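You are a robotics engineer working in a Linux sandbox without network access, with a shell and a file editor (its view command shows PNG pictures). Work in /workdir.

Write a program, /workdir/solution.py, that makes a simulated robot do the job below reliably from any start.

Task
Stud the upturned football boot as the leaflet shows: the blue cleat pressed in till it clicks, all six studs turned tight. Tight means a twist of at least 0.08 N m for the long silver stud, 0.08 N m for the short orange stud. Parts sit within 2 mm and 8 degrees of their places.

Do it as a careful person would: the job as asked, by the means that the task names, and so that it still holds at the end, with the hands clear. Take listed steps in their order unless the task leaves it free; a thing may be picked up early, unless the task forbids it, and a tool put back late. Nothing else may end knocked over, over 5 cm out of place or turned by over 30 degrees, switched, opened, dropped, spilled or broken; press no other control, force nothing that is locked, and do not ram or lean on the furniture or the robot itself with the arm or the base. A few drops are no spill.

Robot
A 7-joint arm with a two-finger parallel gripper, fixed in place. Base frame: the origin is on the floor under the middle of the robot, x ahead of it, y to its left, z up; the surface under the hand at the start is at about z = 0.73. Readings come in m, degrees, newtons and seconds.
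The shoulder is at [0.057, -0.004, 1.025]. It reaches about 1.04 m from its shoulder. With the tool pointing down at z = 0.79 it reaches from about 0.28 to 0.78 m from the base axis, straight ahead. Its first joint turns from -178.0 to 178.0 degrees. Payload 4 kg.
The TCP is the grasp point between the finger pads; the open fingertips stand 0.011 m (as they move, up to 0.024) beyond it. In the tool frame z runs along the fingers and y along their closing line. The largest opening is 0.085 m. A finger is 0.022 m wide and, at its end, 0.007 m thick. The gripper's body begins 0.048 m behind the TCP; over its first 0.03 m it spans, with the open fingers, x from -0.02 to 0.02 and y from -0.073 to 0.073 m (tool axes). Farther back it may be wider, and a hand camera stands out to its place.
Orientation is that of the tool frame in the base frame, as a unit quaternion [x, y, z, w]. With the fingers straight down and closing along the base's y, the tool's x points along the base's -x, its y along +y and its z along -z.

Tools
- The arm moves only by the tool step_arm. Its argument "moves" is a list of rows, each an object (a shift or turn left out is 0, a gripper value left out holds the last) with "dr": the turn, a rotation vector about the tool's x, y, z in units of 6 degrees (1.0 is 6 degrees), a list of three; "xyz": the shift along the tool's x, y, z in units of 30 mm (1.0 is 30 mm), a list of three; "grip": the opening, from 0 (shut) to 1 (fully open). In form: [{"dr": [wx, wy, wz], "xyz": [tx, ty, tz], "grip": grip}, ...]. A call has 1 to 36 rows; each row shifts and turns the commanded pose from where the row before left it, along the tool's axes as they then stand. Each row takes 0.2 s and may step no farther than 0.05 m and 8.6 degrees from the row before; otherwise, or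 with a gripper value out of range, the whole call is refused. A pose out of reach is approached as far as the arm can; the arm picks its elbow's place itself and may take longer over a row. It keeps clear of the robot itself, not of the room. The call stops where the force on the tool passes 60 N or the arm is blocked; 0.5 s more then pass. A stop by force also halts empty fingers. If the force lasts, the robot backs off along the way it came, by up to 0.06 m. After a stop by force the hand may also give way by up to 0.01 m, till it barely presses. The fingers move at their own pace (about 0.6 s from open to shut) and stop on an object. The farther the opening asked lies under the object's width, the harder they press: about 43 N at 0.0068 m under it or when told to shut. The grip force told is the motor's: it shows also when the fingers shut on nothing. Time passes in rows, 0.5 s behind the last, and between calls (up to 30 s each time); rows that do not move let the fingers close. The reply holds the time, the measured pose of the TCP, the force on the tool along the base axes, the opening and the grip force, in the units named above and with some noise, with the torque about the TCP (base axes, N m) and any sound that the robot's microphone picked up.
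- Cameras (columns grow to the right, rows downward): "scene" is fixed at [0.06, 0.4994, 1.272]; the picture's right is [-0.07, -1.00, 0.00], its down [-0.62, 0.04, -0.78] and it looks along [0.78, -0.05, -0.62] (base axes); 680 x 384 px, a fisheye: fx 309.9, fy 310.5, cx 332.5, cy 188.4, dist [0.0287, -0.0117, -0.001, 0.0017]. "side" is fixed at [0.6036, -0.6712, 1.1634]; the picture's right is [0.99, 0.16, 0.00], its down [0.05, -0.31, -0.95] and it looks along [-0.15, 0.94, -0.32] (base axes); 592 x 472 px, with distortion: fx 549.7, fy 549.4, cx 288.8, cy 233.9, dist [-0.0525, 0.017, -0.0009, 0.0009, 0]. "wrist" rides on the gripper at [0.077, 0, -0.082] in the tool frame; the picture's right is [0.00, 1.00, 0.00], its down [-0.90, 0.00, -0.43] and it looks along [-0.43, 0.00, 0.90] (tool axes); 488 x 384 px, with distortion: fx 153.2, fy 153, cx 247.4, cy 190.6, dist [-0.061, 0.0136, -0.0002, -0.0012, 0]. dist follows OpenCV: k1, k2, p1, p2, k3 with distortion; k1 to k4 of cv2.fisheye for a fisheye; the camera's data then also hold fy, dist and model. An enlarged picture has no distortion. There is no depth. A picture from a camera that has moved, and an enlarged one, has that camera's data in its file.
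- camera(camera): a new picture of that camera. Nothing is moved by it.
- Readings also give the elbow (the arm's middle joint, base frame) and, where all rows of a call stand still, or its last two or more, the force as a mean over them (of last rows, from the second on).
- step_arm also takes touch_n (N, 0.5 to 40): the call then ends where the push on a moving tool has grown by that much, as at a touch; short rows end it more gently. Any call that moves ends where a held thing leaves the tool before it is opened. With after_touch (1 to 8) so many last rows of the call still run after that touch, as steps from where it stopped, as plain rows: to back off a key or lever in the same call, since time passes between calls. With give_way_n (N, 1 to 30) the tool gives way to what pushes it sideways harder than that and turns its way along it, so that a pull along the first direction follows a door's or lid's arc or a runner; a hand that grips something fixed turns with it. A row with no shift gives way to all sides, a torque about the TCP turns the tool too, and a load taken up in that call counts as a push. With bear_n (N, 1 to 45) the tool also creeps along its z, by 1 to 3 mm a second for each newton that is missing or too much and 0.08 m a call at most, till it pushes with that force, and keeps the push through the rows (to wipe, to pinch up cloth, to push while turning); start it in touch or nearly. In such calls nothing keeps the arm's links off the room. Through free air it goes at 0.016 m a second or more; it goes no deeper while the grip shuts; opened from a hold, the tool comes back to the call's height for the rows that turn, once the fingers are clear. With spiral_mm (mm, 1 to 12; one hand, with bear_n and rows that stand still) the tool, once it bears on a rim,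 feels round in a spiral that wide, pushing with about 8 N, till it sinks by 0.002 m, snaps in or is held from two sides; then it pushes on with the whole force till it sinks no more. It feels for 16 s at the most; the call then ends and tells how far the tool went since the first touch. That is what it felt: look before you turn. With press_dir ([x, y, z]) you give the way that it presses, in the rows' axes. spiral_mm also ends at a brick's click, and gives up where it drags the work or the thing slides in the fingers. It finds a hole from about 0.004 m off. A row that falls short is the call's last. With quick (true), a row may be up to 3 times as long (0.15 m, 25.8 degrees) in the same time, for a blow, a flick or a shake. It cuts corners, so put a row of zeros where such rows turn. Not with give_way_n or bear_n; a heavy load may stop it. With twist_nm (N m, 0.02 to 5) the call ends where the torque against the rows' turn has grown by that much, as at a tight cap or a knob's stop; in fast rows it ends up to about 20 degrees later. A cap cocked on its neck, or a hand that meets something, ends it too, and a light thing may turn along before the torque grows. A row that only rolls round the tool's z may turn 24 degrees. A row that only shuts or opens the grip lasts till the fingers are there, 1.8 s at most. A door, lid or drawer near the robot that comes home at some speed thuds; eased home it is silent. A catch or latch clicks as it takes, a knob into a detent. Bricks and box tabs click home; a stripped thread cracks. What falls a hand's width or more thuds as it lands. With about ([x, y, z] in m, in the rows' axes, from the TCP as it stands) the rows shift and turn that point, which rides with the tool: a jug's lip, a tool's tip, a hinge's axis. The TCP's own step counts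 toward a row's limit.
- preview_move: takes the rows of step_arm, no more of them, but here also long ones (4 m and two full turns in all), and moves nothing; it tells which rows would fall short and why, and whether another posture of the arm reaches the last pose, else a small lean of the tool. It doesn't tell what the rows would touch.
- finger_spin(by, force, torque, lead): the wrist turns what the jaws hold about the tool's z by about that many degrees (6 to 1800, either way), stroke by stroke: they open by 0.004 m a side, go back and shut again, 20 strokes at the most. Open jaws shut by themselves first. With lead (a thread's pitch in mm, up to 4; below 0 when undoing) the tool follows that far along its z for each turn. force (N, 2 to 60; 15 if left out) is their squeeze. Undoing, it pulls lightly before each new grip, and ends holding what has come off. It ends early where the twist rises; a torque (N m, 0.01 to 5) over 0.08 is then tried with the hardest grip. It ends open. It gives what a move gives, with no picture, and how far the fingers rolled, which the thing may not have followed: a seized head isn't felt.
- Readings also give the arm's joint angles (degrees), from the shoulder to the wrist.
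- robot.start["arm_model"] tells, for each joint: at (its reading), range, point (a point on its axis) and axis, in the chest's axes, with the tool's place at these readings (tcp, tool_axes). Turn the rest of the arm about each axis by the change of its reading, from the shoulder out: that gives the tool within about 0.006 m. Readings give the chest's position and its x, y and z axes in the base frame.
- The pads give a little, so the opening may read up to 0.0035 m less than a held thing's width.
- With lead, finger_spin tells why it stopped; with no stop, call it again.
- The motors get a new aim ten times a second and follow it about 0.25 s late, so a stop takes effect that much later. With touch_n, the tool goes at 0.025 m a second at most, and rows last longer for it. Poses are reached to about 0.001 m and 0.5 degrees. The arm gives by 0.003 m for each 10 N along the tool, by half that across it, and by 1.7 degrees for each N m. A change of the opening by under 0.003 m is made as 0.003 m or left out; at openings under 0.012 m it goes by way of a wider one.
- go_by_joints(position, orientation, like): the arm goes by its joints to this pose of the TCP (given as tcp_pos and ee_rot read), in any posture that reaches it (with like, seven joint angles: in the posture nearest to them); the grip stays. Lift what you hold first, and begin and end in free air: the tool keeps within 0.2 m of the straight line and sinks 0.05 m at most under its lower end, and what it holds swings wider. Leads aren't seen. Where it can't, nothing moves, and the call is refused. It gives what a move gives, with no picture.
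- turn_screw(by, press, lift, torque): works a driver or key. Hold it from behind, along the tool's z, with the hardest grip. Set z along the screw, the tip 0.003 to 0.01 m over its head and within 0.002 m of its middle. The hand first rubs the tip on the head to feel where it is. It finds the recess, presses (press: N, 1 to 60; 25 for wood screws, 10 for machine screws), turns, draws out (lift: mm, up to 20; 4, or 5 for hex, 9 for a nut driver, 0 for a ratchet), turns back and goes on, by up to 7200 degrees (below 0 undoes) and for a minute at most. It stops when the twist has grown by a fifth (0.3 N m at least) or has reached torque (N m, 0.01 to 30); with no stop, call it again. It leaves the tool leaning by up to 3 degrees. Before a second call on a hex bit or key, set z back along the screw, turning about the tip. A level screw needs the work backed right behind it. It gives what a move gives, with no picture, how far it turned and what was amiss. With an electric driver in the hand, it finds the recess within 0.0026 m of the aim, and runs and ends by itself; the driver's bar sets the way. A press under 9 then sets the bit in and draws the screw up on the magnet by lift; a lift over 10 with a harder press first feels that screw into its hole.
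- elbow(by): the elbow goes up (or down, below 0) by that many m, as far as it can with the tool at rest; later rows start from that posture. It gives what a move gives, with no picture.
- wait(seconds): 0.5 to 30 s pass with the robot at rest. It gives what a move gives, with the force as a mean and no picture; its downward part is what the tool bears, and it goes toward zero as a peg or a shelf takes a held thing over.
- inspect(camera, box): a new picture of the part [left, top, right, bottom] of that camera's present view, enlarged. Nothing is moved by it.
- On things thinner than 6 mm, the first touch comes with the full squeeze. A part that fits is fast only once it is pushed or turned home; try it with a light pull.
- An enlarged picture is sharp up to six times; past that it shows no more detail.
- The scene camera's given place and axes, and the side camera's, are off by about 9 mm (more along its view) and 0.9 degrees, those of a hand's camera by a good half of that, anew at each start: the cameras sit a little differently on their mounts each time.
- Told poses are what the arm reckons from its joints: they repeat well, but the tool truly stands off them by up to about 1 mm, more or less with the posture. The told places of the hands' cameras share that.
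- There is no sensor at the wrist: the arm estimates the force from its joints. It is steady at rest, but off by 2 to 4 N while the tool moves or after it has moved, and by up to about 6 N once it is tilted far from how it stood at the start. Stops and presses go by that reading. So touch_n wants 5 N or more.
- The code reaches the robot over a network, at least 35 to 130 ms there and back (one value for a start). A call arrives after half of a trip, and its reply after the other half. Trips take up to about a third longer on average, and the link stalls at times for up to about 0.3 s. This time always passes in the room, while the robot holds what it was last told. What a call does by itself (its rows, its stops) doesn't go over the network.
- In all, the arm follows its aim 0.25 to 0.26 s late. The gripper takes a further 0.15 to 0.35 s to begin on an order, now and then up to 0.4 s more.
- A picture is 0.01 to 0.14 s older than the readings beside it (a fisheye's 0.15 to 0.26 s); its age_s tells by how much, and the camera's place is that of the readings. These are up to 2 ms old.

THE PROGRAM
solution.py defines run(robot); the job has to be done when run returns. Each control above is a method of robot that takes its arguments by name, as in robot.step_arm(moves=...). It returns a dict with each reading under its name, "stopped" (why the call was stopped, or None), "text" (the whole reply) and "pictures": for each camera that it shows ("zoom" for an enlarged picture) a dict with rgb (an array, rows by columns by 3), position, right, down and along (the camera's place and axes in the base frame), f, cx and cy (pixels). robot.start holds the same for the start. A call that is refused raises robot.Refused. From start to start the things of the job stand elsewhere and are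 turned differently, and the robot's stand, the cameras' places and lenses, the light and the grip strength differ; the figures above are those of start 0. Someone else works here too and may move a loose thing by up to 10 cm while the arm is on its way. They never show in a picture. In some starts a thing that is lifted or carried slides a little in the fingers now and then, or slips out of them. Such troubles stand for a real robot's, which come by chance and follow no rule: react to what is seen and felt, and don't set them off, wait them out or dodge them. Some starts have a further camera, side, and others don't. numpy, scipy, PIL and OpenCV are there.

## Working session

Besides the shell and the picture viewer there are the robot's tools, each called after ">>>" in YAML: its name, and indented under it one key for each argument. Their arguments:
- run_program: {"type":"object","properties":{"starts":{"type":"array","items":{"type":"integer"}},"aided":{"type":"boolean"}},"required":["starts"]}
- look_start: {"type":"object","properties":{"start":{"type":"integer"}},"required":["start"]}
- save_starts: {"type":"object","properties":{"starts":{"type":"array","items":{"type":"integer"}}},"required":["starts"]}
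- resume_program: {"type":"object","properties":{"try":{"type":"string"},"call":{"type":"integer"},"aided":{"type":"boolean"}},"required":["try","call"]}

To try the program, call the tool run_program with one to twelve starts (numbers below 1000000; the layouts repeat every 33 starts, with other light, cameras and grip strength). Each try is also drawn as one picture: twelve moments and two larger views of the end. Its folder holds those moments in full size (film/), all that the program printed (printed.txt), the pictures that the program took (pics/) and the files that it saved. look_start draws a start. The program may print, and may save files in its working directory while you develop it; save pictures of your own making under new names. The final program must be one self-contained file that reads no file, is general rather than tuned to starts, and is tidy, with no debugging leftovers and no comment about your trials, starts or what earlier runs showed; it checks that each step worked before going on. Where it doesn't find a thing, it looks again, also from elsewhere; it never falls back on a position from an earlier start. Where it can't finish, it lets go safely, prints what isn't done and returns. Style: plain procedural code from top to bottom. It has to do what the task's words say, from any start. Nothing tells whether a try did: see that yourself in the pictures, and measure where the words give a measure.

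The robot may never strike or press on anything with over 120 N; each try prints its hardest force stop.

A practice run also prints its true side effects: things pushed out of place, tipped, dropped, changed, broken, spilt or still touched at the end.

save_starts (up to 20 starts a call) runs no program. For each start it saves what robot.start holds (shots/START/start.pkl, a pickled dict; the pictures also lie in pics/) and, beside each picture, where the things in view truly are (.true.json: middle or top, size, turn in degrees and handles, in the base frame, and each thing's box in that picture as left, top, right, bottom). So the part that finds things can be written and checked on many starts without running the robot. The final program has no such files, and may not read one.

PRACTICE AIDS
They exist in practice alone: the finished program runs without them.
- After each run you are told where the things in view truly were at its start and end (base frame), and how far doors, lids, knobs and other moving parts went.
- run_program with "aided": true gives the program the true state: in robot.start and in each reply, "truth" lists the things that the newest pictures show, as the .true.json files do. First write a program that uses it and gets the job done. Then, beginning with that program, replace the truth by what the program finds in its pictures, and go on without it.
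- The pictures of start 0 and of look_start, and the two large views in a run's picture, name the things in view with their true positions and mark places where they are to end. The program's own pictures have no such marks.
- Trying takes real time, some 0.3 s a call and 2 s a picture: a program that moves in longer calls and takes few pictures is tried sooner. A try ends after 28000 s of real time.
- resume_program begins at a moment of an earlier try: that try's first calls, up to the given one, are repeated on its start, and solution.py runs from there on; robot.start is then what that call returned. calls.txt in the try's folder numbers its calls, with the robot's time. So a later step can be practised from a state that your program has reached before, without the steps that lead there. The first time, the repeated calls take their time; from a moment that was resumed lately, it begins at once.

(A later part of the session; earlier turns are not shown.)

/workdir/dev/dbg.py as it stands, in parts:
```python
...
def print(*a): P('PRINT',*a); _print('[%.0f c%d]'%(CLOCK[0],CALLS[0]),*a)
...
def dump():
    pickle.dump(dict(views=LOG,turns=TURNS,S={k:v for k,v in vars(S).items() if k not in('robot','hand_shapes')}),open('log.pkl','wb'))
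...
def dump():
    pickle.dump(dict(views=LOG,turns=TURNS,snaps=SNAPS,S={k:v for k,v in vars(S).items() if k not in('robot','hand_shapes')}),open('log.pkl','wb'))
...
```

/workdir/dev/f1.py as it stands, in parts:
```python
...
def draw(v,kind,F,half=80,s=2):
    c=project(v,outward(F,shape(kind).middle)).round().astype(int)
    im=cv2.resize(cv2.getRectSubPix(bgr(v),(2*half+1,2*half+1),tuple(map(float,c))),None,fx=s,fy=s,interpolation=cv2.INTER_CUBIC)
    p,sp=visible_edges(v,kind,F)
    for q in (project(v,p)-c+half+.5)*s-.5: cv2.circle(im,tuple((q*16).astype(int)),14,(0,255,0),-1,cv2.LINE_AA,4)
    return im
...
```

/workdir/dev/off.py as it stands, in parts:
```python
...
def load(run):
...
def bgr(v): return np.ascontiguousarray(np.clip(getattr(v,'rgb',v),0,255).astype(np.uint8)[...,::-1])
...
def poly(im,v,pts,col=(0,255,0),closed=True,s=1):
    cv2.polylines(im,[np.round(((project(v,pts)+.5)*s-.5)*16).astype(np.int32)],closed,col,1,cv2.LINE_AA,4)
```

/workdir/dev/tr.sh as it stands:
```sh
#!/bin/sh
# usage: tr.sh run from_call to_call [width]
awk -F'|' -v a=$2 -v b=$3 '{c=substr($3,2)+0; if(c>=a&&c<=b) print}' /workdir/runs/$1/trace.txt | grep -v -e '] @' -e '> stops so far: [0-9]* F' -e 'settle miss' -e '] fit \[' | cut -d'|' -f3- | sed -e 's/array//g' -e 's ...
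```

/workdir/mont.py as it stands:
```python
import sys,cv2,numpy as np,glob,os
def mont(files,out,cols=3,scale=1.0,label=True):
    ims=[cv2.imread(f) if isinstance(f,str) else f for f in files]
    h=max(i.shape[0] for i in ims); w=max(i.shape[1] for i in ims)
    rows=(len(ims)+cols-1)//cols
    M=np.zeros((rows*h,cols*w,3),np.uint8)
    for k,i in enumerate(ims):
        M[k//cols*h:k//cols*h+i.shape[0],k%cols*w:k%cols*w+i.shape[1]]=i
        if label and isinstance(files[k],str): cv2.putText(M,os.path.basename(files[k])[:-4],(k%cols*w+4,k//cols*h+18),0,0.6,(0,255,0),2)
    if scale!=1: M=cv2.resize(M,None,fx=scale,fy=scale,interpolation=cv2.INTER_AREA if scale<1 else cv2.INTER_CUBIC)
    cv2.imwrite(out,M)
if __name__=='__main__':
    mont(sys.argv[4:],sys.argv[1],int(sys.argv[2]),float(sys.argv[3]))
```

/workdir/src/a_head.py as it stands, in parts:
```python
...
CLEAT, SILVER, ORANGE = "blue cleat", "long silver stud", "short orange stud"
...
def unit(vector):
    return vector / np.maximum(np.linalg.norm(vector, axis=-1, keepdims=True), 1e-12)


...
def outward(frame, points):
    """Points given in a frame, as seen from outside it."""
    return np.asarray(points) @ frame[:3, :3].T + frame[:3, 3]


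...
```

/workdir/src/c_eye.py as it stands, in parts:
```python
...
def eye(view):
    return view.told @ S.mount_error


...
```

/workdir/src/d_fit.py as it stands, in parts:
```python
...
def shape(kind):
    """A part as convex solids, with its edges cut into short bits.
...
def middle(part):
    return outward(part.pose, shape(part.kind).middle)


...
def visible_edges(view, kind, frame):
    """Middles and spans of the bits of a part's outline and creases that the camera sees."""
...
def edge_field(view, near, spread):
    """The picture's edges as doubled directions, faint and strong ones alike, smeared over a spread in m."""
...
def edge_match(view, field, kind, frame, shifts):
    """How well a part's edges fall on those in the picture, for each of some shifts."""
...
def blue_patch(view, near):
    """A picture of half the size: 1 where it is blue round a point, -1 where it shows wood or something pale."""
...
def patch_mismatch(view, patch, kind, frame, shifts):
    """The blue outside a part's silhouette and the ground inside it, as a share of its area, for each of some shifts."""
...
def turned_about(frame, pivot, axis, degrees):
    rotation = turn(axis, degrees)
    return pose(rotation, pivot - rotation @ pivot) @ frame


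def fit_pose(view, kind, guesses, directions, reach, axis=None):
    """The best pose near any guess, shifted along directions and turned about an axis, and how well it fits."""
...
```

```bash
cd /workdir && R=$(ls runs | grep '^022' | grep '14$'); echo $R; sh dev/tr.sh $R 0 320 260
```

```text
022_start14
c16|v11] leaflet 0.94 [-149. 42. -14.]
c38|v22] bench [-0.62 2.89 3.33] [ 0.57 -0.31 -0.13] 0.999 rack [610.1 150.88 745.42] -44.89 boot [ -0.16 158.02 117. ] -44.91
c38|v22] work namespace(heading=90, lean=15, stroke=0, seat=([0.76, 0.22, 0.86]), turned=None)
c43|v23] leaflet 0.74 [-148.17 43.81 -13.41]
c45|v25] identify cleat [ 56. -49. -8.] c(56.3,-48.7,-10.1)t90b-168/1.15 TRUE ('centre', ([ 0.68, 0.63, -0.73]), 90)
c46|v26] identify orange [174. -0. -8.] o(174.6,-0.0,-8.0)t90b-160/0.96 TRUE ('orange', ([ 0.78, 1.63, -0.58]), 90)
c47|v27] identify orange [50. 82. -8.] o(50.2,80.5,-8.0)t90b104/1.24 TRUE ('orange', ([ 0.48, 1.53, -0.58]), 90)
c48|v28] identify silver [102. -42. -8.] s(99.9,-41.3,-8.0)t90b-5/0.97 TRUE ('silver', ([ 0.68, 1.13, -0.58]), 90)
c49|v29] identify silver [-33. -44. -8.] s(-33.6,-41.8,-8.0)t90b59/0.82 TRUE ('silver', ([ 0.78, 0.93, -0.58]), 90)
c50|v30] identify silver [106. 101. -8.] None TRUE None
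c54|v32] identify orange [-205. 5. -8.] o(-203.5,2.9,-8.0)t90b141/1.19 TRUE ('orange', ([-0.01, 0.54, -0.58]), 90)
c55|v33] identify silver [-140. 111. -8.] s(-137.7,117.3,-8.0)t90b0/0.93 TRUE None
c55|v33] survey o(50.2,80.5,-8.0)t90b104/1.24 o(-203.5,2.9,-8.0)t90b141/1.19 c(56.3,-48.7,-10.1)t90b-168/1.15 s(99.9,-41.3,-8.0)t90b-5/0.97 o(174.6,-0.0,-8.0)t90b-160/0.96 s(-137.7,117.3,-8.0)t90b0/0.93
c55|v33] move take c(56.3,-48.7,-10.1)t90b-168/1.15 (-169, -8, 0) False False
c59|v34] identify cleat [ 56. -49. -10.] c(56.3,-48.7,-10.1)t90b-168/1.29 TRUE ('centre', ([ 0.64, 0.68, -0.73]), 90)
c63|v34] pick None w20.8
c65|v35] held w20.8 prior [-11.82 0. -1.92] a82 fit [-11.9 0.35 -1.98] a82 0.89 free [-11.87 0.35 -1.63] a78 1.16 TRUE (([-11.57, -1.1 , -2.29]), 90, 90)
c70|v36] held w20.8 prior [-11.9 0. -1.98] a82 fit [-11.66 0. -1.79] a82 0.73 free [-11.72 0.09 -1.51] a79 1.04 TRUE (([-12.09, 0.39, -3.58]), 0, 0)
c70|v36] PRINT Setback: the blue cleat sits askew in the fingers.
c84|v37] leaflet 0.74 [-148.17 43.81 -13.41]
c86|v39] identify cleat [175. 49. -8.] c(176.4,50.6,-10.1)t90b-69/1.34 TRUE ('centre', ([ 0.78, 1.23, -0.73]), 90)
c87|v40] identify orange [174. -0. -8.] o(174.5,0.3,-8.0)t90b-160/0.94 TRUE ('orange', ([ 0.98, 1.93, -0.58]), 90)
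c88|v41] identify orange [49. 83. -8.] o(50.2,81.0,-8.0)t90b104/1.24 TRUE ('orange', ([ 0.78, 1.83, -0.58]), 90)
c89|v42] identify silver [102. -42. -8.] s(99.8,-41.1,-8.0)t90b-5/1.01 TRUE ('silver', ([ 0.78, 1.33, -0.58]), 90)
c90|v43] identify silver [-34. -43. -8.] s(-33.9,-41.6,-8.0)t90b59/0.81 TRUE ('silver', ([ 0.78, 1.33, -0.58]), 90)
c91|v44] identify silver [106. 101. -8.] None TRUE None
c95|v46] identify orange [-205. 5. -8.] o(-203.4,3.0,-8.0)t90b141/1.19 TRUE ('orange', ([ 0.09, 0.54, -0.58]), 90)
c96|v47] identify silver [-139. 111. -8.] s(-137.5,120.7,-8.0)t90b0/0.92 TRUE None
c96|v47] survey c(176.4,50.6,-10.1)t90b-69/1.34 o(50.2,81.0,-8.0)t90b104/1.24 o(-203.4,3.0,-8.0)t90b141/1.19 s(99.8,-41.1,-8.0)t90b-5/1.01 o(174.5,0.3,-8.0)t90b-160/0.94 s(-137.5,120.7,-8.0)t90b0/0.92
c96|v47] move take c(176.4,50.6,-10.1)t90b-69/1.34 (-69, -8, 0) False False
c100|v48] identify cleat [176. 51. -10.] c(176.4,50.1,-10.1)t90b-70/1.16 TRUE ('centre', ([ 0.47, 0.87, -0.73]), 90)
c104|v48] pick None w21.1
c106|v49] held w20.8 prior [-11.66 -0. -1.66] a82 fit [-11.73 -0.53 -1.72] a82 0.94 free [-11.79 -0.53 -1.43] a79 1.20 TRUE (([-11.38, -0.48, -2.53]), 90, 90)
c112|v50] held w20.8 prior [-11.73 -0. -1.72] a82 fit [-12.36 0.26 -2.22] a82 0.73 free [-12.41 0.35 -1.94] a76 1.07 TRUE (([-14.11, -0.36, -2.14]), 0, 0)
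c112|v50] PRINT Setback: the blue cleat sits askew in the fingers.
c126|v51] leaflet 0.63 [-148.17 43.81 -13.41]
c128|v53] identify cleat [175. 53. -8.] c(174.8,54.3,-10.1)t90b-70/1.31 TRUE ('centre', ([ 1.28, 1.93, -0.73]), 90)
c129|v54] identify orange [174. -0. -8.] o(174.8,0.0,-8.0)t90b-159/0.98 TRUE ('orange', ([ 0.98, 1.53, -0.58]), 90)
c130|v55] identify orange [50. 82. -8.] o(50.2,80.6,-8.0)t90b104/1.20 TRUE ('orange', ([ 0.58, 1.53, -0.58]), 90)
c131|v56] identify silver [-33. -44. -8.] s(-33.5,-41.8,-8.0)t90b59/0.90 TRUE ('silver', ([ 0.88, 0.93, -0.58]), 90)
c132|v57] identify silver [102. -42. -8.] s(99.9,-41.3,-8.0)t90b-5/0.93 TRUE ('silver', ([ 0.78, 1.13, -0.58]), 90)
c133|v58] identify silver [103. 101. -8.] None TRUE None
c137|v60] identify orange [-205. 5. -8.] o(-203.4,3.1,-8.0)t90b141/1.19 TRUE ('orange', ([ 0.19, 0.64, -0.58]), 90)
c138|v61] identify silver [-140. 112. -8.] s(-137.6,117.5,-8.0)t90b0/0.92 TRUE None
c138|v61] survey c(174.8,54.3,-10.1)t90b-70/1.31 o(50.2,80.6,-8.0)t90b104/1.20 o(-203.4,3.1,-8.0)t90b141/1.19 o(174.8,0.0,-8.0)t90b-159/0.98 s(99.9,-41.3,-8.0)t90b-5/0.93 s(-137.6,117.5,-8.0)t90b0/0.92
c138|v61] move take c(174.8,54.3,-10.1)t90b-70/1.31 (-70, -8, 0) False False
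c142|v62] identify cleat [175. 54. -10.] None TRUE None
c142|v62] PRINT Setback: the blue cleat is not where it was seen.
c150|v63] leaflet 0.60 [-148.17 43.81 -13.41]
c152|v65] identify orange [174. -0. -8.] o(174.6,0.1,-8.0)t90b-160/0.96 TRUE ('orange', ([ 0.88, 1.73, -0.58]), 90)
c153|v66] identify orange [50. 82. -8.] o(49.9,80.6,-8.0)t90b104/1.22 TRUE ('orange', ([ 0.38, 1.73, -0.58]), 90)
c154|v67] identify silver [-33. -44. -8.] s(-33.6,-41.8,-8.0)t90b59/0.90 TRUE ('silver', ([ 0.78, 0.93, -0.58]), 90)
c155|v68] identify silver [102. -42. -8.] s(99.7,-41.2,-8.0)t90b-5/0.94 TRUE ('silver', ([ 0.68, 1.33, -0.58]), 90)
c156|v69] identify silver [103. 101. -8.] None TRUE None
c160|v71] identify orange [-205. 5. -8.] o(-203.3,3.1,-8.0)t90b141/1.19 TRUE ('orange', ([ 0.29, 0.54, -0.58]), 90)
c161|v72] identify silver [-139. 113. -8.] s(-137.5,116.1,-8.0)t90b0/0.92 TRUE None
c165|v74] identify cleat [205. 122. -8.] c(205.6,123.5,-10.1)t90b-80/1.26 TRUE ('centre', ([ 0.93, 1.21, -0.73]), 90)
c166|v75] identify orange [200. -47. -8.] o(200.0,-45.0,-8.0)t90b-87/1.08 TRUE ('orange', ([ 1.03, 0.91, -0.58]), 90)
c167|v76] identify silver [103. 100. -8.] None TRUE None
c167|v76] survey c(205.6,123.5,-10.1)t90b-80/1.26 o(49.9,80.6,-8.0)t90b104/1.22 o(-203.3,3.1,-8.0)t90b141/1.19 o(200.0,-45.0,-8.0)t90b-87/1.08 o(174.6,0.1,-8.0)t90b-160/0.96 s(99.7,-41.2,-8.0)t90b-5/0.94 s(-137.5,116.1,-8.0)t90b0/0.92
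c167|v76] move relay c(205.6,123.5,-10.1)t90b-80/1.26 (99, 16, 0) (100, 16, 0) [204.82 40.02 -11.47]
c171|v77] identify cleat [206. 123. -10.] c(205.9,122.8,-10.1)t90b-80/1.36 TRUE ('centre', ([ 0.63, 0.54, -0.73]), 90)
c175|v77] pick None w20.8
c182|v78] identify cleat [205. 40. -10.] c(205.0,40.2,-10.1)t90b-80/1.43 TRUE ('centre', ([ 0.68, 1.7 , -0.73]), 90)
c182|v78] move take c(205.0,40.2,-10.1)t90b-80/1.43 (-80, -8, 0) False False
c186|v79] identify cleat [205. 40. -10.] c(205.0,39.8,-10.1)t90b-80/1.22 TRUE ('centre', ([ 0.39, 1.38, -0.73]), 90)
c190|v79] pick None w20.8
c192|v80] held w20.8 prior [-11.87 0. -1.28] a82 fit [-11.87 -0.52 -1.28] a82 0.99 free [-11.79 -0.52 -1.22] a78 1.24 TRUE (([-11.15, -0.58, -1.82]), 90, 90)
c198|v81] held w20.8 prior [-11.87 0. -1.28] a82 fit [-11.4 0.44 -0.9 ] a82 0.79 free [-11.69 0.44 -0.81] a76 1.06 TRUE (([-12.45, -0.12, -2.26]), 0, 0)
c200|v81] touch -4.14 off [ 0.18 -0.02] (90, 82, 0)
c201|v81] in -6.00 off [ 0.24 -0.22]
c205|v82] identify cleat [138. 0. 2.] c(138.1,0.6,2.5)t0b44/1.15 TRUE ('centre', ([ 1.37, 1.78, -0.11]), 0)
c205|v82] move take c(138.1,0.6,2.5)t0b44/1.15 (90, 15, 0) False False
c212|v83] identify cleat [138. 1. 2.] c(138.2,-0.8,2.5)t0b44/1.08 TRUE ('centre', ([ 0.47, 0.78, -0.11]), 0)
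c217|v83] pick None w20.8
c221|v84] held w20.8 prior [-5.08 0. 1.47] a15 fit [-5.08 0.26 1.47] a15 1.05 free [-7.48 0.26 -0.4 ] a64 1.43 TRUE (([-5.95, 0.53, 0.92]), 0, 0)
c222|v85] sole misses [[-0.24, -0.44]]
c224|v85] touch -3.91 off [ 0.19 -0.39] (90, 64, 0)
c225|v85] in -4.27 off [ 0.19 -0.28]
c227|v85] NO WAY (90, 15, 0)
c227|v85] PRINT Setback: there is no way to the boot.
c236|v86] standing -0.39 [-2.4 -1.6 5. ] 17 {'name': 'blue centre cleat', 'centre': [0.759, 0.217, 0.869], 'size': [0.021, 0.012, 0.019], 'yaw': 135.0, 'tilt': 90, 'foot_top_z': [0.863, 0.875]}
c236|v86] identify cleat [ 58. 157. 125.] c(58.4,152.8,122.8)t90b-90/1.28 TRUE ('centre', ([ 0.3 , 0.94, -0.73]), 90)
c240|v87] leaflet 0.79 [-148.17 43.81 -13.41]
c242|v89] identify orange [174. -0. -8.] o(174.2,0.2,-8.0)t90b-160/0.95 TRUE ('orange', ([ 0.68, 2.03, -0.58]), 90)
c243|v90] identify orange [-206. 4. -8.] o(-203.4,3.1,-8.0)t90b142/1.24 TRUE ('orange', ([ 0.18, 0.63, -0.58]), 90)
c244|v91] identify orange [49. 83. -8.] o(50.0,80.8,-8.0)t90b104/1.18 TRUE ('orange', ([ 0.58, 1.83, -0.58]), 90)
c245|v92] identify silver [102. -42. -8.] s(99.6,-41.0,-8.0)t90b-5/1.02 TRUE ('silver', ([ 0.68, 1.53, -0.58]), 90)
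c246|v93] identify silver [-33. -42. -8.] s(-33.9,-41.6,-8.0)t90b59/0.84 TRUE ('silver', ([ 0.78, 1.33, -0.58]), 90)
c247|v94] identify silver [101. 101. -8.] None TRUE None
c251|v96] identify silver [-139. 111. -8.] s(-137.5,122.0,-8.0)t90b0/0.97 TRUE None
c251|v96] NO WAY (150, 15, 0)
c255|v98] identify silver [ 50. -66. -8.] None TRUE None
c256|v99] identify orange [199. -46. -8.] o(200.0,-44.8,-8.0)t90b-87/1.31 TRUE ('orange', ([ 1.13, 1.01, -0.58]), 90)
c257|v100] identify silver [-26. -67. -8.] None TRUE ('silver', None, 90)
c261|v102] identify silver [-62. -65. -8.] None TRUE None
c262|v103] identify silver [ 99. 101. -8.] None TRUE None
c263|v104] identify silver [ 60. 101. -8.] None TRUE ('orange', None, 90)
c264|v105] identify silver [ 21. 100. -8.] None TRUE None
c268|v107] identify silver [-169. -65. -8.] None TRUE None
c269|v108] identify silver [-255. -65. -8.] None TRUE None
c270|v109] identify silver [-155. -0. -8.] None TRUE None
c271|v110] identify silver [-79. 101. -8.] None TRUE None
c272|v111] identify silver [-47. 101. -8.] None TRUE None
c276|v113] identify silver [106. 100. -8.] None TRUE None
c277|v114] identify silver [ 27. 101. -8.] None TRUE None
c281|v116] identify cleat [ 56. 153. 127.] c(58.0,153.4,122.8)t90b-90/1.39 TRUE ('centre', ([ 0.44, 1.61, -0.73]), 90)
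c282|v117] identify silver [-31. 164. 127.] None TRUE None
c283|v118] identify silver [-29. 125. 127.] None TRUE None
c284|v119] identify orange [ 26. 111. 127.] o(50.3,79.1,-7.1)t105b104/0.81 TRUE None
c285|v120] identify silver [-88. 182. 127.] None TRUE None
c286|v121] identify silver [-46. 194. 127.] None TRUE None
c287|v122] identify silver [-21. 195. 127.] None TRUE None
c287|v122] survey c(58.0,153.4,122.8)t90b-90/1.39 o(200.0,-44.8,-8.0)t90b-87/1.31 o(-203.4,3.1,-8.0)t90b142/1.24 o(50.0,80.8,-8.0)t90b104/1.18 s(99.6,-41.0,-8.0)t90b-5/1.02 s(-137.5,122.0,-8.0)t90b0/0.97 o(174.2,0.2,-8.0)t90b-160/0.95
c287|v122] move take c(58.0,153.4,122.8)t90b-90/1.39 (-90, -8, 0) False False
c291|v123] identify cleat [ 58. 153. 123.] c(58.3,153.5,122.8)t90b-90/1.22 TRUE ('centre', ([ 0.74, 1.5 , -0.73]), 90)
c295|v123] pick None w20.8
c297|v124] held w20.8 prior [-11.87 0. -1.93] a82 fit [-11.56 -0.26 -1.68] a82 0.99 free [-11.48 -0.26 -1.62] a79 1.18 TRUE (([-10.64, -0.25, -2.64]), 90, 90)
c298|v124] REFUSED go_by_joints it found no way there; nothing moved
c299|v124] > heard: thud | stopped in row 9: the held thing left the tool; the commanded pose is now the measured one F [2.2, 1.0, -0.1]
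c299|v124] PRINT Setback: the arm was stopped on its way: stopped in row 9: the held thing left the tool; the commanded pose is now the measured one.
c307|v125] leaflet 0.74 [-148.17 43.81 -13.41]
c309|v127] identify orange [174. -0. -8.] o(174.7,0.3,-8.0)t90b-160/0.94 TRUE ('orange', ([ 1.08, 1.73, -0.58]), 90)
c310|v128] identify orange [50. 82. -8.] o(50.3,80.8,-8.0)t90b104/1.21 TRUE ('orange', ([ 0.78, 1.63, -0.58]), 90)
c311|v129] identify silver [102. -42. -8.] s(100.0,-41.0,-8.0)t90b-5/1.00 TRUE ('silver', ([ 0.98, 1.23, -0.58]), 90)
c312|v130] identify silver [-33. -44. -8.] s(-33.5,-41.6,-8.0)t90b59/0.87 TRUE ('silver', ([ 0.98, 1.03, -0.58]), 90)
c316|v132] identify silver [-188. -66. -8.] None TRUE None
c317|v133] identify silver [-260. -65. -8.] None TRUE None
c318|v134] identify orange [-205. 5. -8.] o(-203.5,3.2,-8.0)t90b141/1.21 TRUE ('orange', ([ 0.19, 0.84, -0.58]), 90)
```

```bash
cd /workdir && cat dev/v1.py dev/off.py dev/ed.py; python3 dev/v1.py 022_start24:94,99 022_start14:33,29,35,36,50,81,84
```

```text
__name__='x'
exec(open('/workdir/dev/f1.py').read())
ims=[]
for a in sys.argv[1:]:
    run,ids=a.split(':'); V=load(run)
    for i in eval('['+ids+']'):
        im=bgr(V[i]); cv2.putText(im,f'{run[9:]}:{i}',(4,20),0,.7,(0,255,0),2); ims.append(im)
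print(ims[0].shape)
mont(ims,'v/a.png',4 if len(ims)>6 else 3,.8 if len(ims)>6 else 1)
import sys,pickle,json,glob,os
sys.path.insert(0,'/workdir')
for f in sorted(glob.glob('/workdir/src/*.py')): exec(compile(open(f).read(),f,'exec'))
from mont import mont
np.set_printoptions(precision=2,suppress=True,linewidth=200)
def load(run):
    L=pickle.load(open(f'/workdir/runs/{run}/log.pkl','rb'))
    vars(S).clear(); vars(S).update(L['S']); S.hand_shapes={}
    V=[]
    for v in L['views']:
        v=dict(v)
        if isinstance(v['rgb'],bytes): v['rgb']=cv2.imdecode(np.frombuffer(v['rgb'],np.uint8),1)
        v['rgb']=v['rgb'].astype(np.float32); V.append(SimpleNamespace(**v))
    return V
def bgr(v): return np.ascontiguousarray(np.clip(getattr(v,'rgb',v),0,255).astype(np.uint8)[...,::-1])
def things(s):
    T={}
    for f in glob.glob(f'/workdir/shots/{s}/pics/*.true.json'):
        for t in json.load(open(f))['things']: T[(t['name'],tuple(t['centre']))]=t
    return list(T.values())
def wide(pic,scale=1.0):
    K=np.array([[pic['f'],0,pic['cx']],[0,pic.get('fy',pic['f']),pic['cy']],[0,0,1]])
    K2=K.copy(); K2[1,1]=K2[0,0]; K2[:2]*=scale
    h,w=pic['rgb'].shape[:2]; size=(int(w*scale),int(h*scale)); d=np.array(pic.get('dist',np.zeros(5)),float)
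    m=(cv2.fisheye if len(d)==4 else cv2).initUndistortRectifyMap(K,d,np.eye(3),K2,size,cv2.CV_32FC1)
    return SimpleNamespace(rgb=cv2.remap(pic['rgb'],*m,1).astype(np.float32),told=told_frame(pic),f=K2[0,0],centre=K2[:2,2])
def poly(im,v,pts,col=(0,255,0),closed=True,s=1):
    cv2.polylines(im,[np.round(((project(v,pts)+.5)*s-.5)*16).astype(np.int32)],closed,col,1,cv2.LINE_AA,4)
import re,glob
def put(name,text,after=None):
    """replace top-level function name by text (or insert after another)"""
    for p in sorted(glob.glob('/workdir/src/*.py')):
        s=open(p).read()
        m=re.search(r'^(@lru_cache\n)?def %s\(.*?(?=\n\n\n|\Z)'%(after or name),s,re.S|re.M)
        if m:
            end='\n' if m.end()==len(s) else ''
            new=(m.group(0).rstrip('\n')+'\n\n\n' if after else '')+text.strip('\n')+end
            s=s[:m.start()]+new+s[m.end():] if text.strip() else s[:m.start()]+s[m.end()+3:]
            open(p,'w').write(s); return
    raise SystemExit('no '+name)
def sub(a,b):
    n=0
    for p in sorted(glob.glob('/workdir/src/*.py')):
        s=open(p).read(); n+=s.count(a); open(p,'w').write(s.replace(a,b))
    if n!=1: print('sub count',n,a[:50])
(385, 488, 3)
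```

View /workdir/v/a.png

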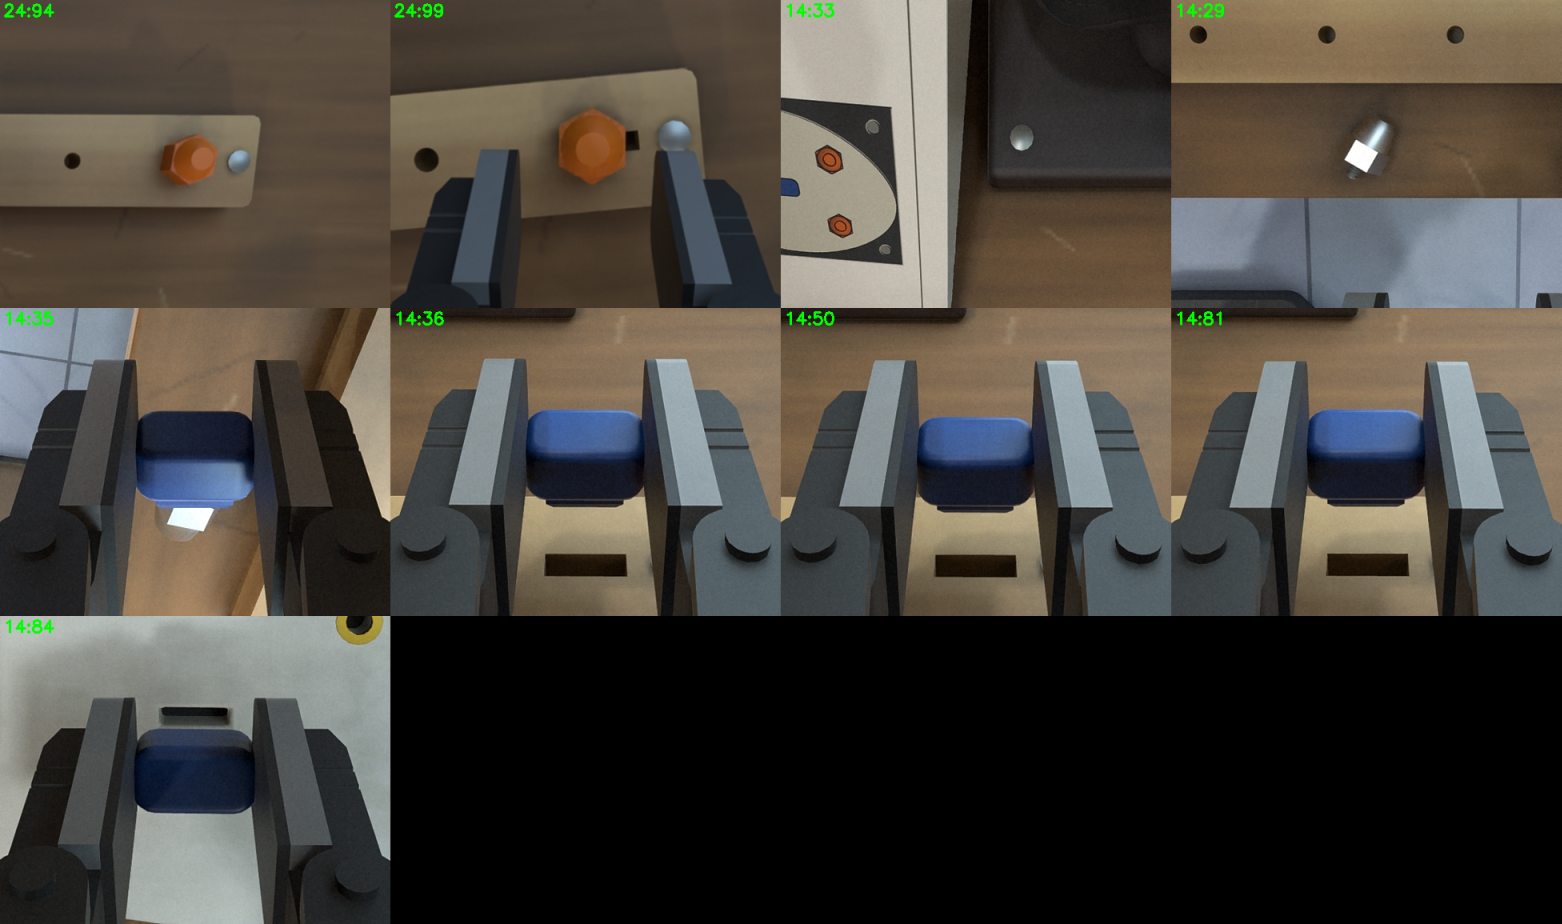

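```bash
cd /workdir && sed -n 294,302p runs/022_start14/calls.txt | cut -c1-400; cat dev/f1.py; cat > dev/h4.py <<'E'
__name__='x'
exec(open('/workdir/dev/f1.py').read())
V=load('022_start14'); ims=[]
for i in (36,84):
    v=V[i]; guess=v.hand@v.square; waist,closing=outward(guess,.0045*Z),v.hand[:3,1]
    directions=[unit(np.cross(closing,waist-eye(v)[:3,3])),closing/8]
    for tilt in (-48,-24,-12,-6,-3,0,3,6,12,24,48):
        f,s=fit_pose(v,CLEAT,[turned_about(guess,waist,closing,tilt)],directions,.008)
        near=outward(guess,shape(CLEAT).middle)
        e=edge_match(v,edge_field(v,near,.00005),CLEAT,f,np.zeros((1,3)))[0]; m=patch_mismatch(v,blue_patch(v,near),CLEAT,f,np.zeros((1,3)))[0]
        pts,sp=visible_edges(v,CLEAT,f)
        print(i,tilt,'%.2f e %.2f m %.3f'%(s,e,m),len(pts))
        if tilt in(-48,-3,0,48):
            im=bgr(v)
            for p,q in zip(pts,sp): poly(im,v,np.array([p-q/2,p+q/2]),closed=False)
            cv2.putText(im,f'{i} {tilt} {s:.2f}',(4,20),0,.7,(0,255,0),2); ims.append(im)
mont(ims,'v/a.png',4,.9)
E
OMP_NUM_THREADS=1 python3 dev/h4.py
```

```text
294 606.6 s step_arm
295 608.4 s step_arm
296 609.1 s step_arm
297 609.1 s inspect
298 613.5 s step_arm
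299 614.2 s step_arm
300 615.7 s step_arm
301 617.7 s step_arm
302 619.0 s step_arm
exec(open('/workdir/dev/off.py').read())
import time
KIND=lambda n: CLEAT if 'cleat' in n else SILVER if 'silver' in n else ORANGE
def draw(v,kind,F,half=80,s=2):
    c=project(v,outward(F,shape(kind).middle)).round().astype(int)
    im=cv2.resize(cv2.getRectSubPix(bgr(v),(2*half+1,2*half+1),tuple(map(float,c))),None,fx=s,fy=s,interpolation=cv2.INTER_CUBIC)
    p,sp=visible_edges(v,kind,F)
    for q in (project(v,p)-c+half+.5)*s-.5: cv2.circle(im,tuple((q*16).astype(int)),14,(0,255,0),-1,cv2.LINE_AA,4)
    return im
if __name__=='__main__':
  ims=[]; rng=np.random.default_rng(0)
  for s in (0,2,16):
    V=load(f'012_start{s}')
    for v in V:
        if getattr(v,'tag','')!='part': continue
        t=v.truth; k=KIND(t['name']); c=np.array(t['centre'])+rng.uniform(-3,3,3)*MM; t0=time.time()
        lev=S.rack[2,3]-.016
        G=[resting(k,turn(Z,y)@turn(Y,tilt)@turn(Z,roll),c,lev) for tilt,roll,per in RESTS[k] for y in range(0,per,10)]
        if t['tilt']==0: G+=[resting(k,turn(Z,y),c,lev+.01) for y in range(0,60,10)]
        F,sc=fit_pose([v],k,G,[X,Y],.008,[Z])
        print(s,k,'%.2f'%sc,(outward(F,shape(k).middle)-t['centre'])/MM,round(angle(F[:3,2],Z)),t['tilt'],round(wrapped(bearing(F[:3,2])-t['yaw']),1),'%.1fs'%(time.time()-t0))
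        ims.append(draw(v,k,F))
  mont(ims,'v/a.png',6,.9)
36 -48 0.26 e 0.41 m 0.184 86
36 -24 0.43 e 0.45 m 0.141 80
36 -12 0.55 e 0.49 m 0.115 80
36 -6 0.59 e 0.45 m 0.088 78
36 -3 0.67 e 0.49 m 0.074 76
36 0 0.73 e 0.50 m 0.056 76
36 3 0.99 e 0.71 m 0.040 72
36 6 0.97 e 0.72 m 0.051 72
36 12 0.95 e 0.63 m 0.028 70
36 24 0.79 e 0.51 m 0.041 58
36 48 0.82 e 0.60 m 0.058 54
84 -48 1.26 e 0.92 m 0.020 58
84 -24 0.86 e 0.57 m 0.036 44
84 -12 0.89 e 0.55 m 0.022 54
84 -6 0.95 e 0.60 m 0.016 56
84 -3 0.99 e 0.63 m 0.015 58
84 0 1.05 e 0.70 m 0.014 58
84 3 1.20 e 0.85 m 0.017 58
84 6 1.31 e 0.98 m 0.024 66
84 12 0.82 e 0.57 m 0.048 70
84 24 0.80 e 0.58 m 0.060 76
84 48 0.72 e 0.60 m 0.094 80
```

View /workdir/v/a.png

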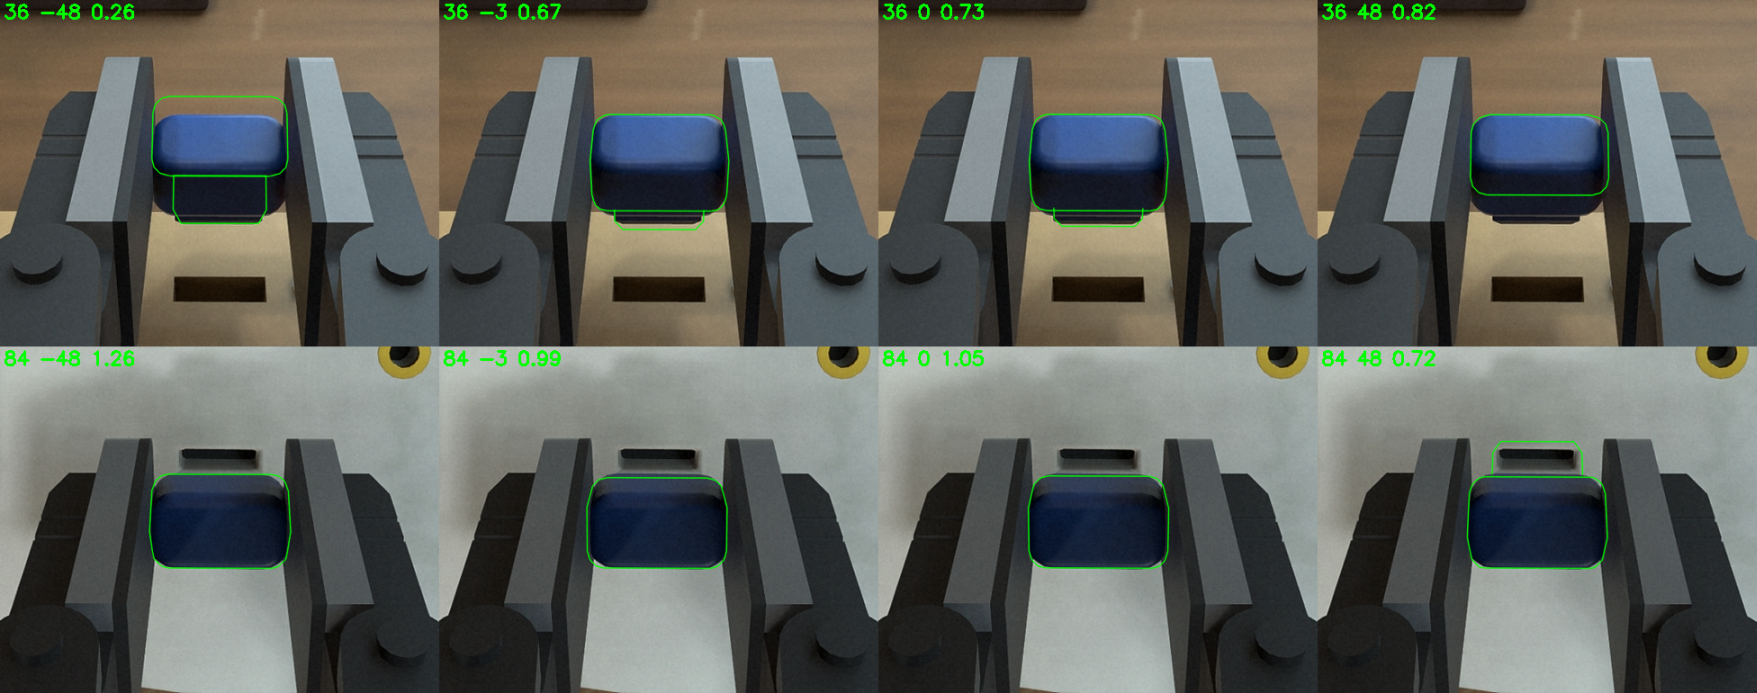

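```bash
cd /workdir && ls runs; grep -h 'held w' runs/01[5-9]*/trace.txt runs/02*/trace.txt | grep -E 'w(20|21|11|12)\.' | sed -e 's/array//g' -e 's/  */ /g' | cut -c1-200; ls runs/022_start14 runs/022_start14/film
```

```text
003_start0
004_start0
005_start0
006_start0
007_start0
008_start0
009_start0
010_start0
011_start0
012_start0
012_start16
012_start2
013_start28
014_start0
015_start0
015_start1
015_start3
015_start6
016_start6
017_start0
018_start0
018_start1
018_start3
018_start4
018_start6
018_start7
019_start1
019_start6
020_start6
021_start18
022_start14
022_start24
022_start27
022_start32
[ 154| 140|c78|v36] held w20.7 prior [-8.32 -0. -4.63] a90 fit [-8.32 -0.57 -4.43] a90 0.79 free [-8.53 0.1 -3.99] a87 0.92 TRUE (([-7.9 , -0.59, -5.26]), 90, 90)
[ 179| 156|c84|v37] held w20.7 prior [-8.53 -0. -3.99] a87 fit [-8.53 -0.28 -5.59] a87 0.68 free [-22.34 0.3 -11.31] a72 1.14 TRUE (([-8.52, 0.33, -6.08]), 3, 0)
[ 372| 357|c163|v62] held w20.7 prior [-8.85 0. -4.13] a82 fit [-8.85 0.53 0.47] a82 0.46 free [-13.8 0.4 3.2] a64 1.19 TRUE (([-6.43, -0.1 , -4.61]), 180, 58)
[ 398| 377|c171|v63] held w20.7 prior [-13.8 0. 3.2] a64 fit [-13.8 0.45 5.3 ] a64 1.00 free [-12.19 0.5 8.08] a15 1.18 TRUE (([-7.01, 0.04, -2.7 ]), 140, 0)
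[ 105| 96|c69|v40] held w20.8 prior [-7.86 0. -4.42] a90 fit [-7.86 -0.77 -3.92] a90 0.77 free [-4.88 -1.3 -6.13] a67 1.09 TRUE (([-7.34, -0.15, -5.2 ]), 90, 90)
[ 177| 156|c105|v55] held w20.8 prior [-7.55 -0. -4.13] a90 fit [-7.55 -0.7 -4.83] a90 0.66 free [-9.6 -0.3 -1.85] a89 0.94 TRUE (([-8.3 , 0.14, -4.91]), 90, 90)
[ 204| 174|c113|v56] held w20.8 prior [-9.6 -0. -1.85] a89 fit [-9.6 -0.13 -2.05] a89 0.75 free [-20.28 -0.2 -11.59] a49 1.00 TRUE (([-6.82, -0.48, -4.93]), 1, 0)
[ 461| 428|c233|v88] held w20.8 prior [-7.51 -0. -4.66] a90 fit [-7.51 -0.52 -4.16] a90 0.68 free [-9.86 -0.1 0.23] a73 0.95 TRUE (([-6.67, 0.42, -4.93]), 90, 90)
[ 490| 444|c239|v89] held w20.8 prior [-9.86 -0. 0.23] a73 fit [-9.86 -0. -0.77] a73 0.66 free [-10.06 0. -0.7 ] a92 0.80 TRUE (([-7.41, -0.7 , -4.98]), 17, 0)
[ 540| 493|c268|v92] held w12.2 prior [ 0.53 0. -0.25] a0 fit [ 0.53 0.27 -1.35] a0 0.68 free [-4.01 -0. 4.67] a8 0.99 TRUE (([-0.57, 0.57, -1.1 ]), 2, 0)
[ 228| 199|c124|v56] held w20.7 prior [-8.18 -0. -4.39] a90 fit [-8.18 -0.35 -5.49] a90 0.70 free [-10.59 0.3 -1.75] a89 0.97 TRUE (([-7.75, 0.08, -4.52]), 90, 90)
[ 250| 214|c130|v57] held w20.7 prior [-10.59 -0. -1.75] a89 fit [-10.59 0.02 -3.05] a89 0.72 free [-16.05 -0. -0.5 ] a50 0.92 TRUE (([-9.36, 0.35, -5.67]), 1, 0)
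[ 367| 323|c203|v77] held w20.7 prior [-7.29 -0. -4.5 ] a90 fit [-7.29 0.05 -5.3 ] a90 0.70 free [-7.04 -0. -5.31] a85 0.97 TRUE (([-7.32, 0.1 , -5.03]), 90, 90)
[ 387| 338|c209|v78] held w20.7 prior [-7.04 -0. -5.31] a85 fit [-7.04 0.35 -5.71] a85 0.76 free [-8.94 0.3 -2.71] a91 0.80 TRUE (([-7.96, -0.43, -5.57]), 5, 0)
[ 430| 378|c234|v81] held w12.0 prior [-0.29 -0. -0.79] a0 fit [-0.29 0.47 -1.39] a0 0.73 free [-4.89 0.4 3.91] a6 0.96 TRUE (([ 0.05, 0.17, -1.1 ]), 0, 0)
[ 134| 99|c70|v41] held w20.8 prior [-8.18 -0. -3.72] a90 fit [-8.11 -0.19 -3.66] a90 1.14 free [-8.22 -0.09 -3.37] a86 1.38 TRUE (([-7.88, 0.76, -4.29]), 90, 90)
[ 166| 118|c78|v42] held w20.8 prior [-8.11 -0. -3.66] a90 fit [-8.18 0.21 -3.72] a90 0.90 free [-8.03 0.21 -3.6 ] a85 1.18 TRUE (([-7.2 , -0.18, -3.72]), 0, 0)
[ 224| 161|c101|v45] held w12.2 prior [-0.1 0. -0.36] a-0 fit [-0.26 0.44 -0.48] a-0 1.11 free [-2.64 0.45 -1.81] a48 1.13 TRUE (([-0.77, -0.22, -0.9 ]), 0, 0)
[ 197| 143|c82|v40] held w20.7 prior [-7.67 0. -3.67] a90 fit [-8. 0.05 -3.91] a90 1.09 free [-8.07 0.05 -3.76] a86 1.37 TRUE (([-6.99, 0.4 , -3.2 ]), 90, 90)
[ 227| 160|c88|v41] held w20.7 prior [-8. 0. -3.91] a90 fit [-8. 0.26 -3.91] a90 0.88 free [-8.31 0.26 -3.94] a86 0.99 TRUE (([-8.5 , -0.33, -5.7 ]), 0, 0)
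[ 280| 200|c111|v44] held w12.0 prior [-0.01 0. -0.8 ] a-0 fit [-0.35 0.88 -1.02] a-0 1.06 free [-0.43 0.88 -1.08] a4 1.16 TRUE (([-0.07, -0.21, -0.1 ]), 0, 0)
[ 117| 83|c65|v35] held w20.8 prior [-11.82 0. -1.92] a82 fit [-11.9 0.35 -1.98] a82 0.89 free [-11.87 0.35 -1.63] a78 1.16 TRUE (([-11.57, -1.1 , -2.29]), 90, 90)
[ 139| 99|c70|v36] held w20.8 prior [-11.9 0. -1.98] a82 fit [-11.66 0. -1.79] a82 0.73 free [-11.72 0.09 -1.51] a79 1.04 TRUE (([-12.09, 0.39, -3.58]), 0, 0)
[ 231| 167|c106|v49] held w20.8 prior [-11.66 -0. -1.66] a82 fit [-11.73 -0.53 -1.72] a82 0.94 free [-11.79 -0.53 -1.43] a79 1.20 TRUE (([-11.38, -0.48, -2.53]), 90, 90)
[ 255| 181|c112|v50] held w20.8 prior [-11.73 -0. -1.72] a82 fit [-12.36 0.26 -2.22] a82 0.73 free [-12.41 0.35 -1.94] a76 1.07 TRUE (([-14.11, -0.36, -2.14]), 0, 0)
[ 469| 346|c192|v80] held w20.8 prior [-11.87 0. -1.28] a82 fit [-11.87 -0.52 -1.28] a82 0.99 free [-11.79 -0.52 -1.22] a78 1.24 TRUE (([-11.15, -0.58, -1.82]), 90, 90)
[ 495| 363|c198|v81] held w20.8 prior [-11.87 0. -1.28] a82 fit [-11.4 0.44 -0.9 ] a82 0.79 free [-11.69 0.44 -0.81] a76 1.06 TRUE (([-12.45, -0.12, -2.26]), 0, 0)
[ 544| 403|c221|v84] held w20.8 prior [-5.08 0. 1.47] a15 fit [-5.08 0.26 1.47] a15 1.05 free [-7.48 0.26 -0.4 ] a64 1.43 TRUE (([-5.95, 0.53, 0.92]), 0, 0)
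[ 875| 609|c297|v124] held w20.8 prior [-11.87 0. -1.93] a82 fit [-11.56 -0.26 -1.68] a82 0.99 free [-11.48 -0.26 -1.62] a79 1.18 TRUE (([-10.64, -0.25, -2.64]), 90, 90)
[ 190| 143|c84|v38] held w20.7 prior [-11.32 0. -2.17] a82 fit [-11.55 -0.52 -2.36] a82 0.85 free [-11.53 -0.52 -2.01] a78 1.10 TRUE (([-9.9 , -0.14, -2.31]), 90, 90)
[ 213| 158|c90|v39] held w20.7 prior [-11.55 -0. -2.36] a82 fit [-11.32 -0.35 -2.17] a82 0.94 free [-11.2 -0.35 -1.9 ] a77 1.21 TRUE (([-10.68, 1.55, -3.56]), 1, 0)
[ 126| 85|c78|v46] held w20.8 prior [-11.92 0. -1.57] a82 fit [-11.77 -0.61 -1.44] a82 0.81 free [-11.92 -0.61 -1.57] a78 1.04 TRUE (([-12.21, -0.14, -1.76]), 90, 90)
[ 152| 101|c83|v47] held w20.8 prior [-11.77 -0. -1.44] a82 fit [-11.69 -0.09 -1.38] a82 0.89 free [-11.74 -0.09 -1.09] a78 1.17 TRUE (([-11.39, -0.04, -1.64]), 0, 0)
[ 197| 136|c92|v45] held w20.7 prior [-11.37 -0. -1.66] a82 fit [-11.6 -0.44 -1.84] a82 0.99 free [-11.52 -0.44 -1.78] a78 1.24 TRUE (([-11.12, 0.6 , -1.74]), 90, 90)
[ 220| 150|c96|v46] held w20.7 prior [-11.6 -0. -1.84] a82 fit [-11.45 0.44 -1.72] a82 0.91 free [-11.42 0.52 -1.37] a78 1.24 TRUE (([-12.52, -0.44, -1.97]), 0, 0)
runs/022_start14:
calls.txt
film
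film.png
log.pkl
pics
printed.txt
solution.py
trace.txt

runs/022_start14/film:
00_0s.png
01_43s.png
02_95s.png
03_143s.png
04_238s.png
05_338s.png
06_516s.png
07_721s.png
08_906s.png
09_1068s.png
10_1343s.png
11_1546s.png
```

```bash
cd /workdir && cat > dev/h5.py <<'E'
__name__='x'
exec(open('/workdir/dev/f1.py').read())
import copy
cases=[]
for run in ('022_start14','022_start24','022_start27','022_start32','018_start0','018_start1','018_start3','018_start4','018_start6','018_start7'):
    V=load(run); st=copy.copy(vars(S)); n=0
    for v in V:
        if getattr(v,'kind','')!=CLEAT: continue
        if v.tag=='held': cases.append((run,st,v,v.hand@v.square,'h'))
        elif v.found is not None and np.linalg.norm(middle(v.found)-eye(v)[:3,3])<.19 and v.found.score>1: cases.append((run,st,v,v.found.pose,'l'))
print(len(cases))
pickle.dump(cases,open('/tmp/cleat.pkl','wb'))
ims=[]
for run,st,v,F,t in cases[::2][:15]:
    vars(S).update(st); ims.append(draw(v,CLEAT,fit_pose(v,CLEAT,[F],[eye(v)[:3,0],eye(v)[:3,1]],.002)[0],90,2.2))
mont(ims,'v/a.png',5,1)
E
OMP_NUM_THREADS=1 python3 dev/h5.py; python3 - <<'E'
import json,glob
s=set()
for f in glob.glob('/workdir/shots/*/pics/*.true.json'):
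    for t in json.load(open(f))['things']:
        if 'cleat' in t['name']: s.add(tuple(t['size']))
print(s)
E
```

```text
30
{(0.021, 0.012, 0.019)}
```

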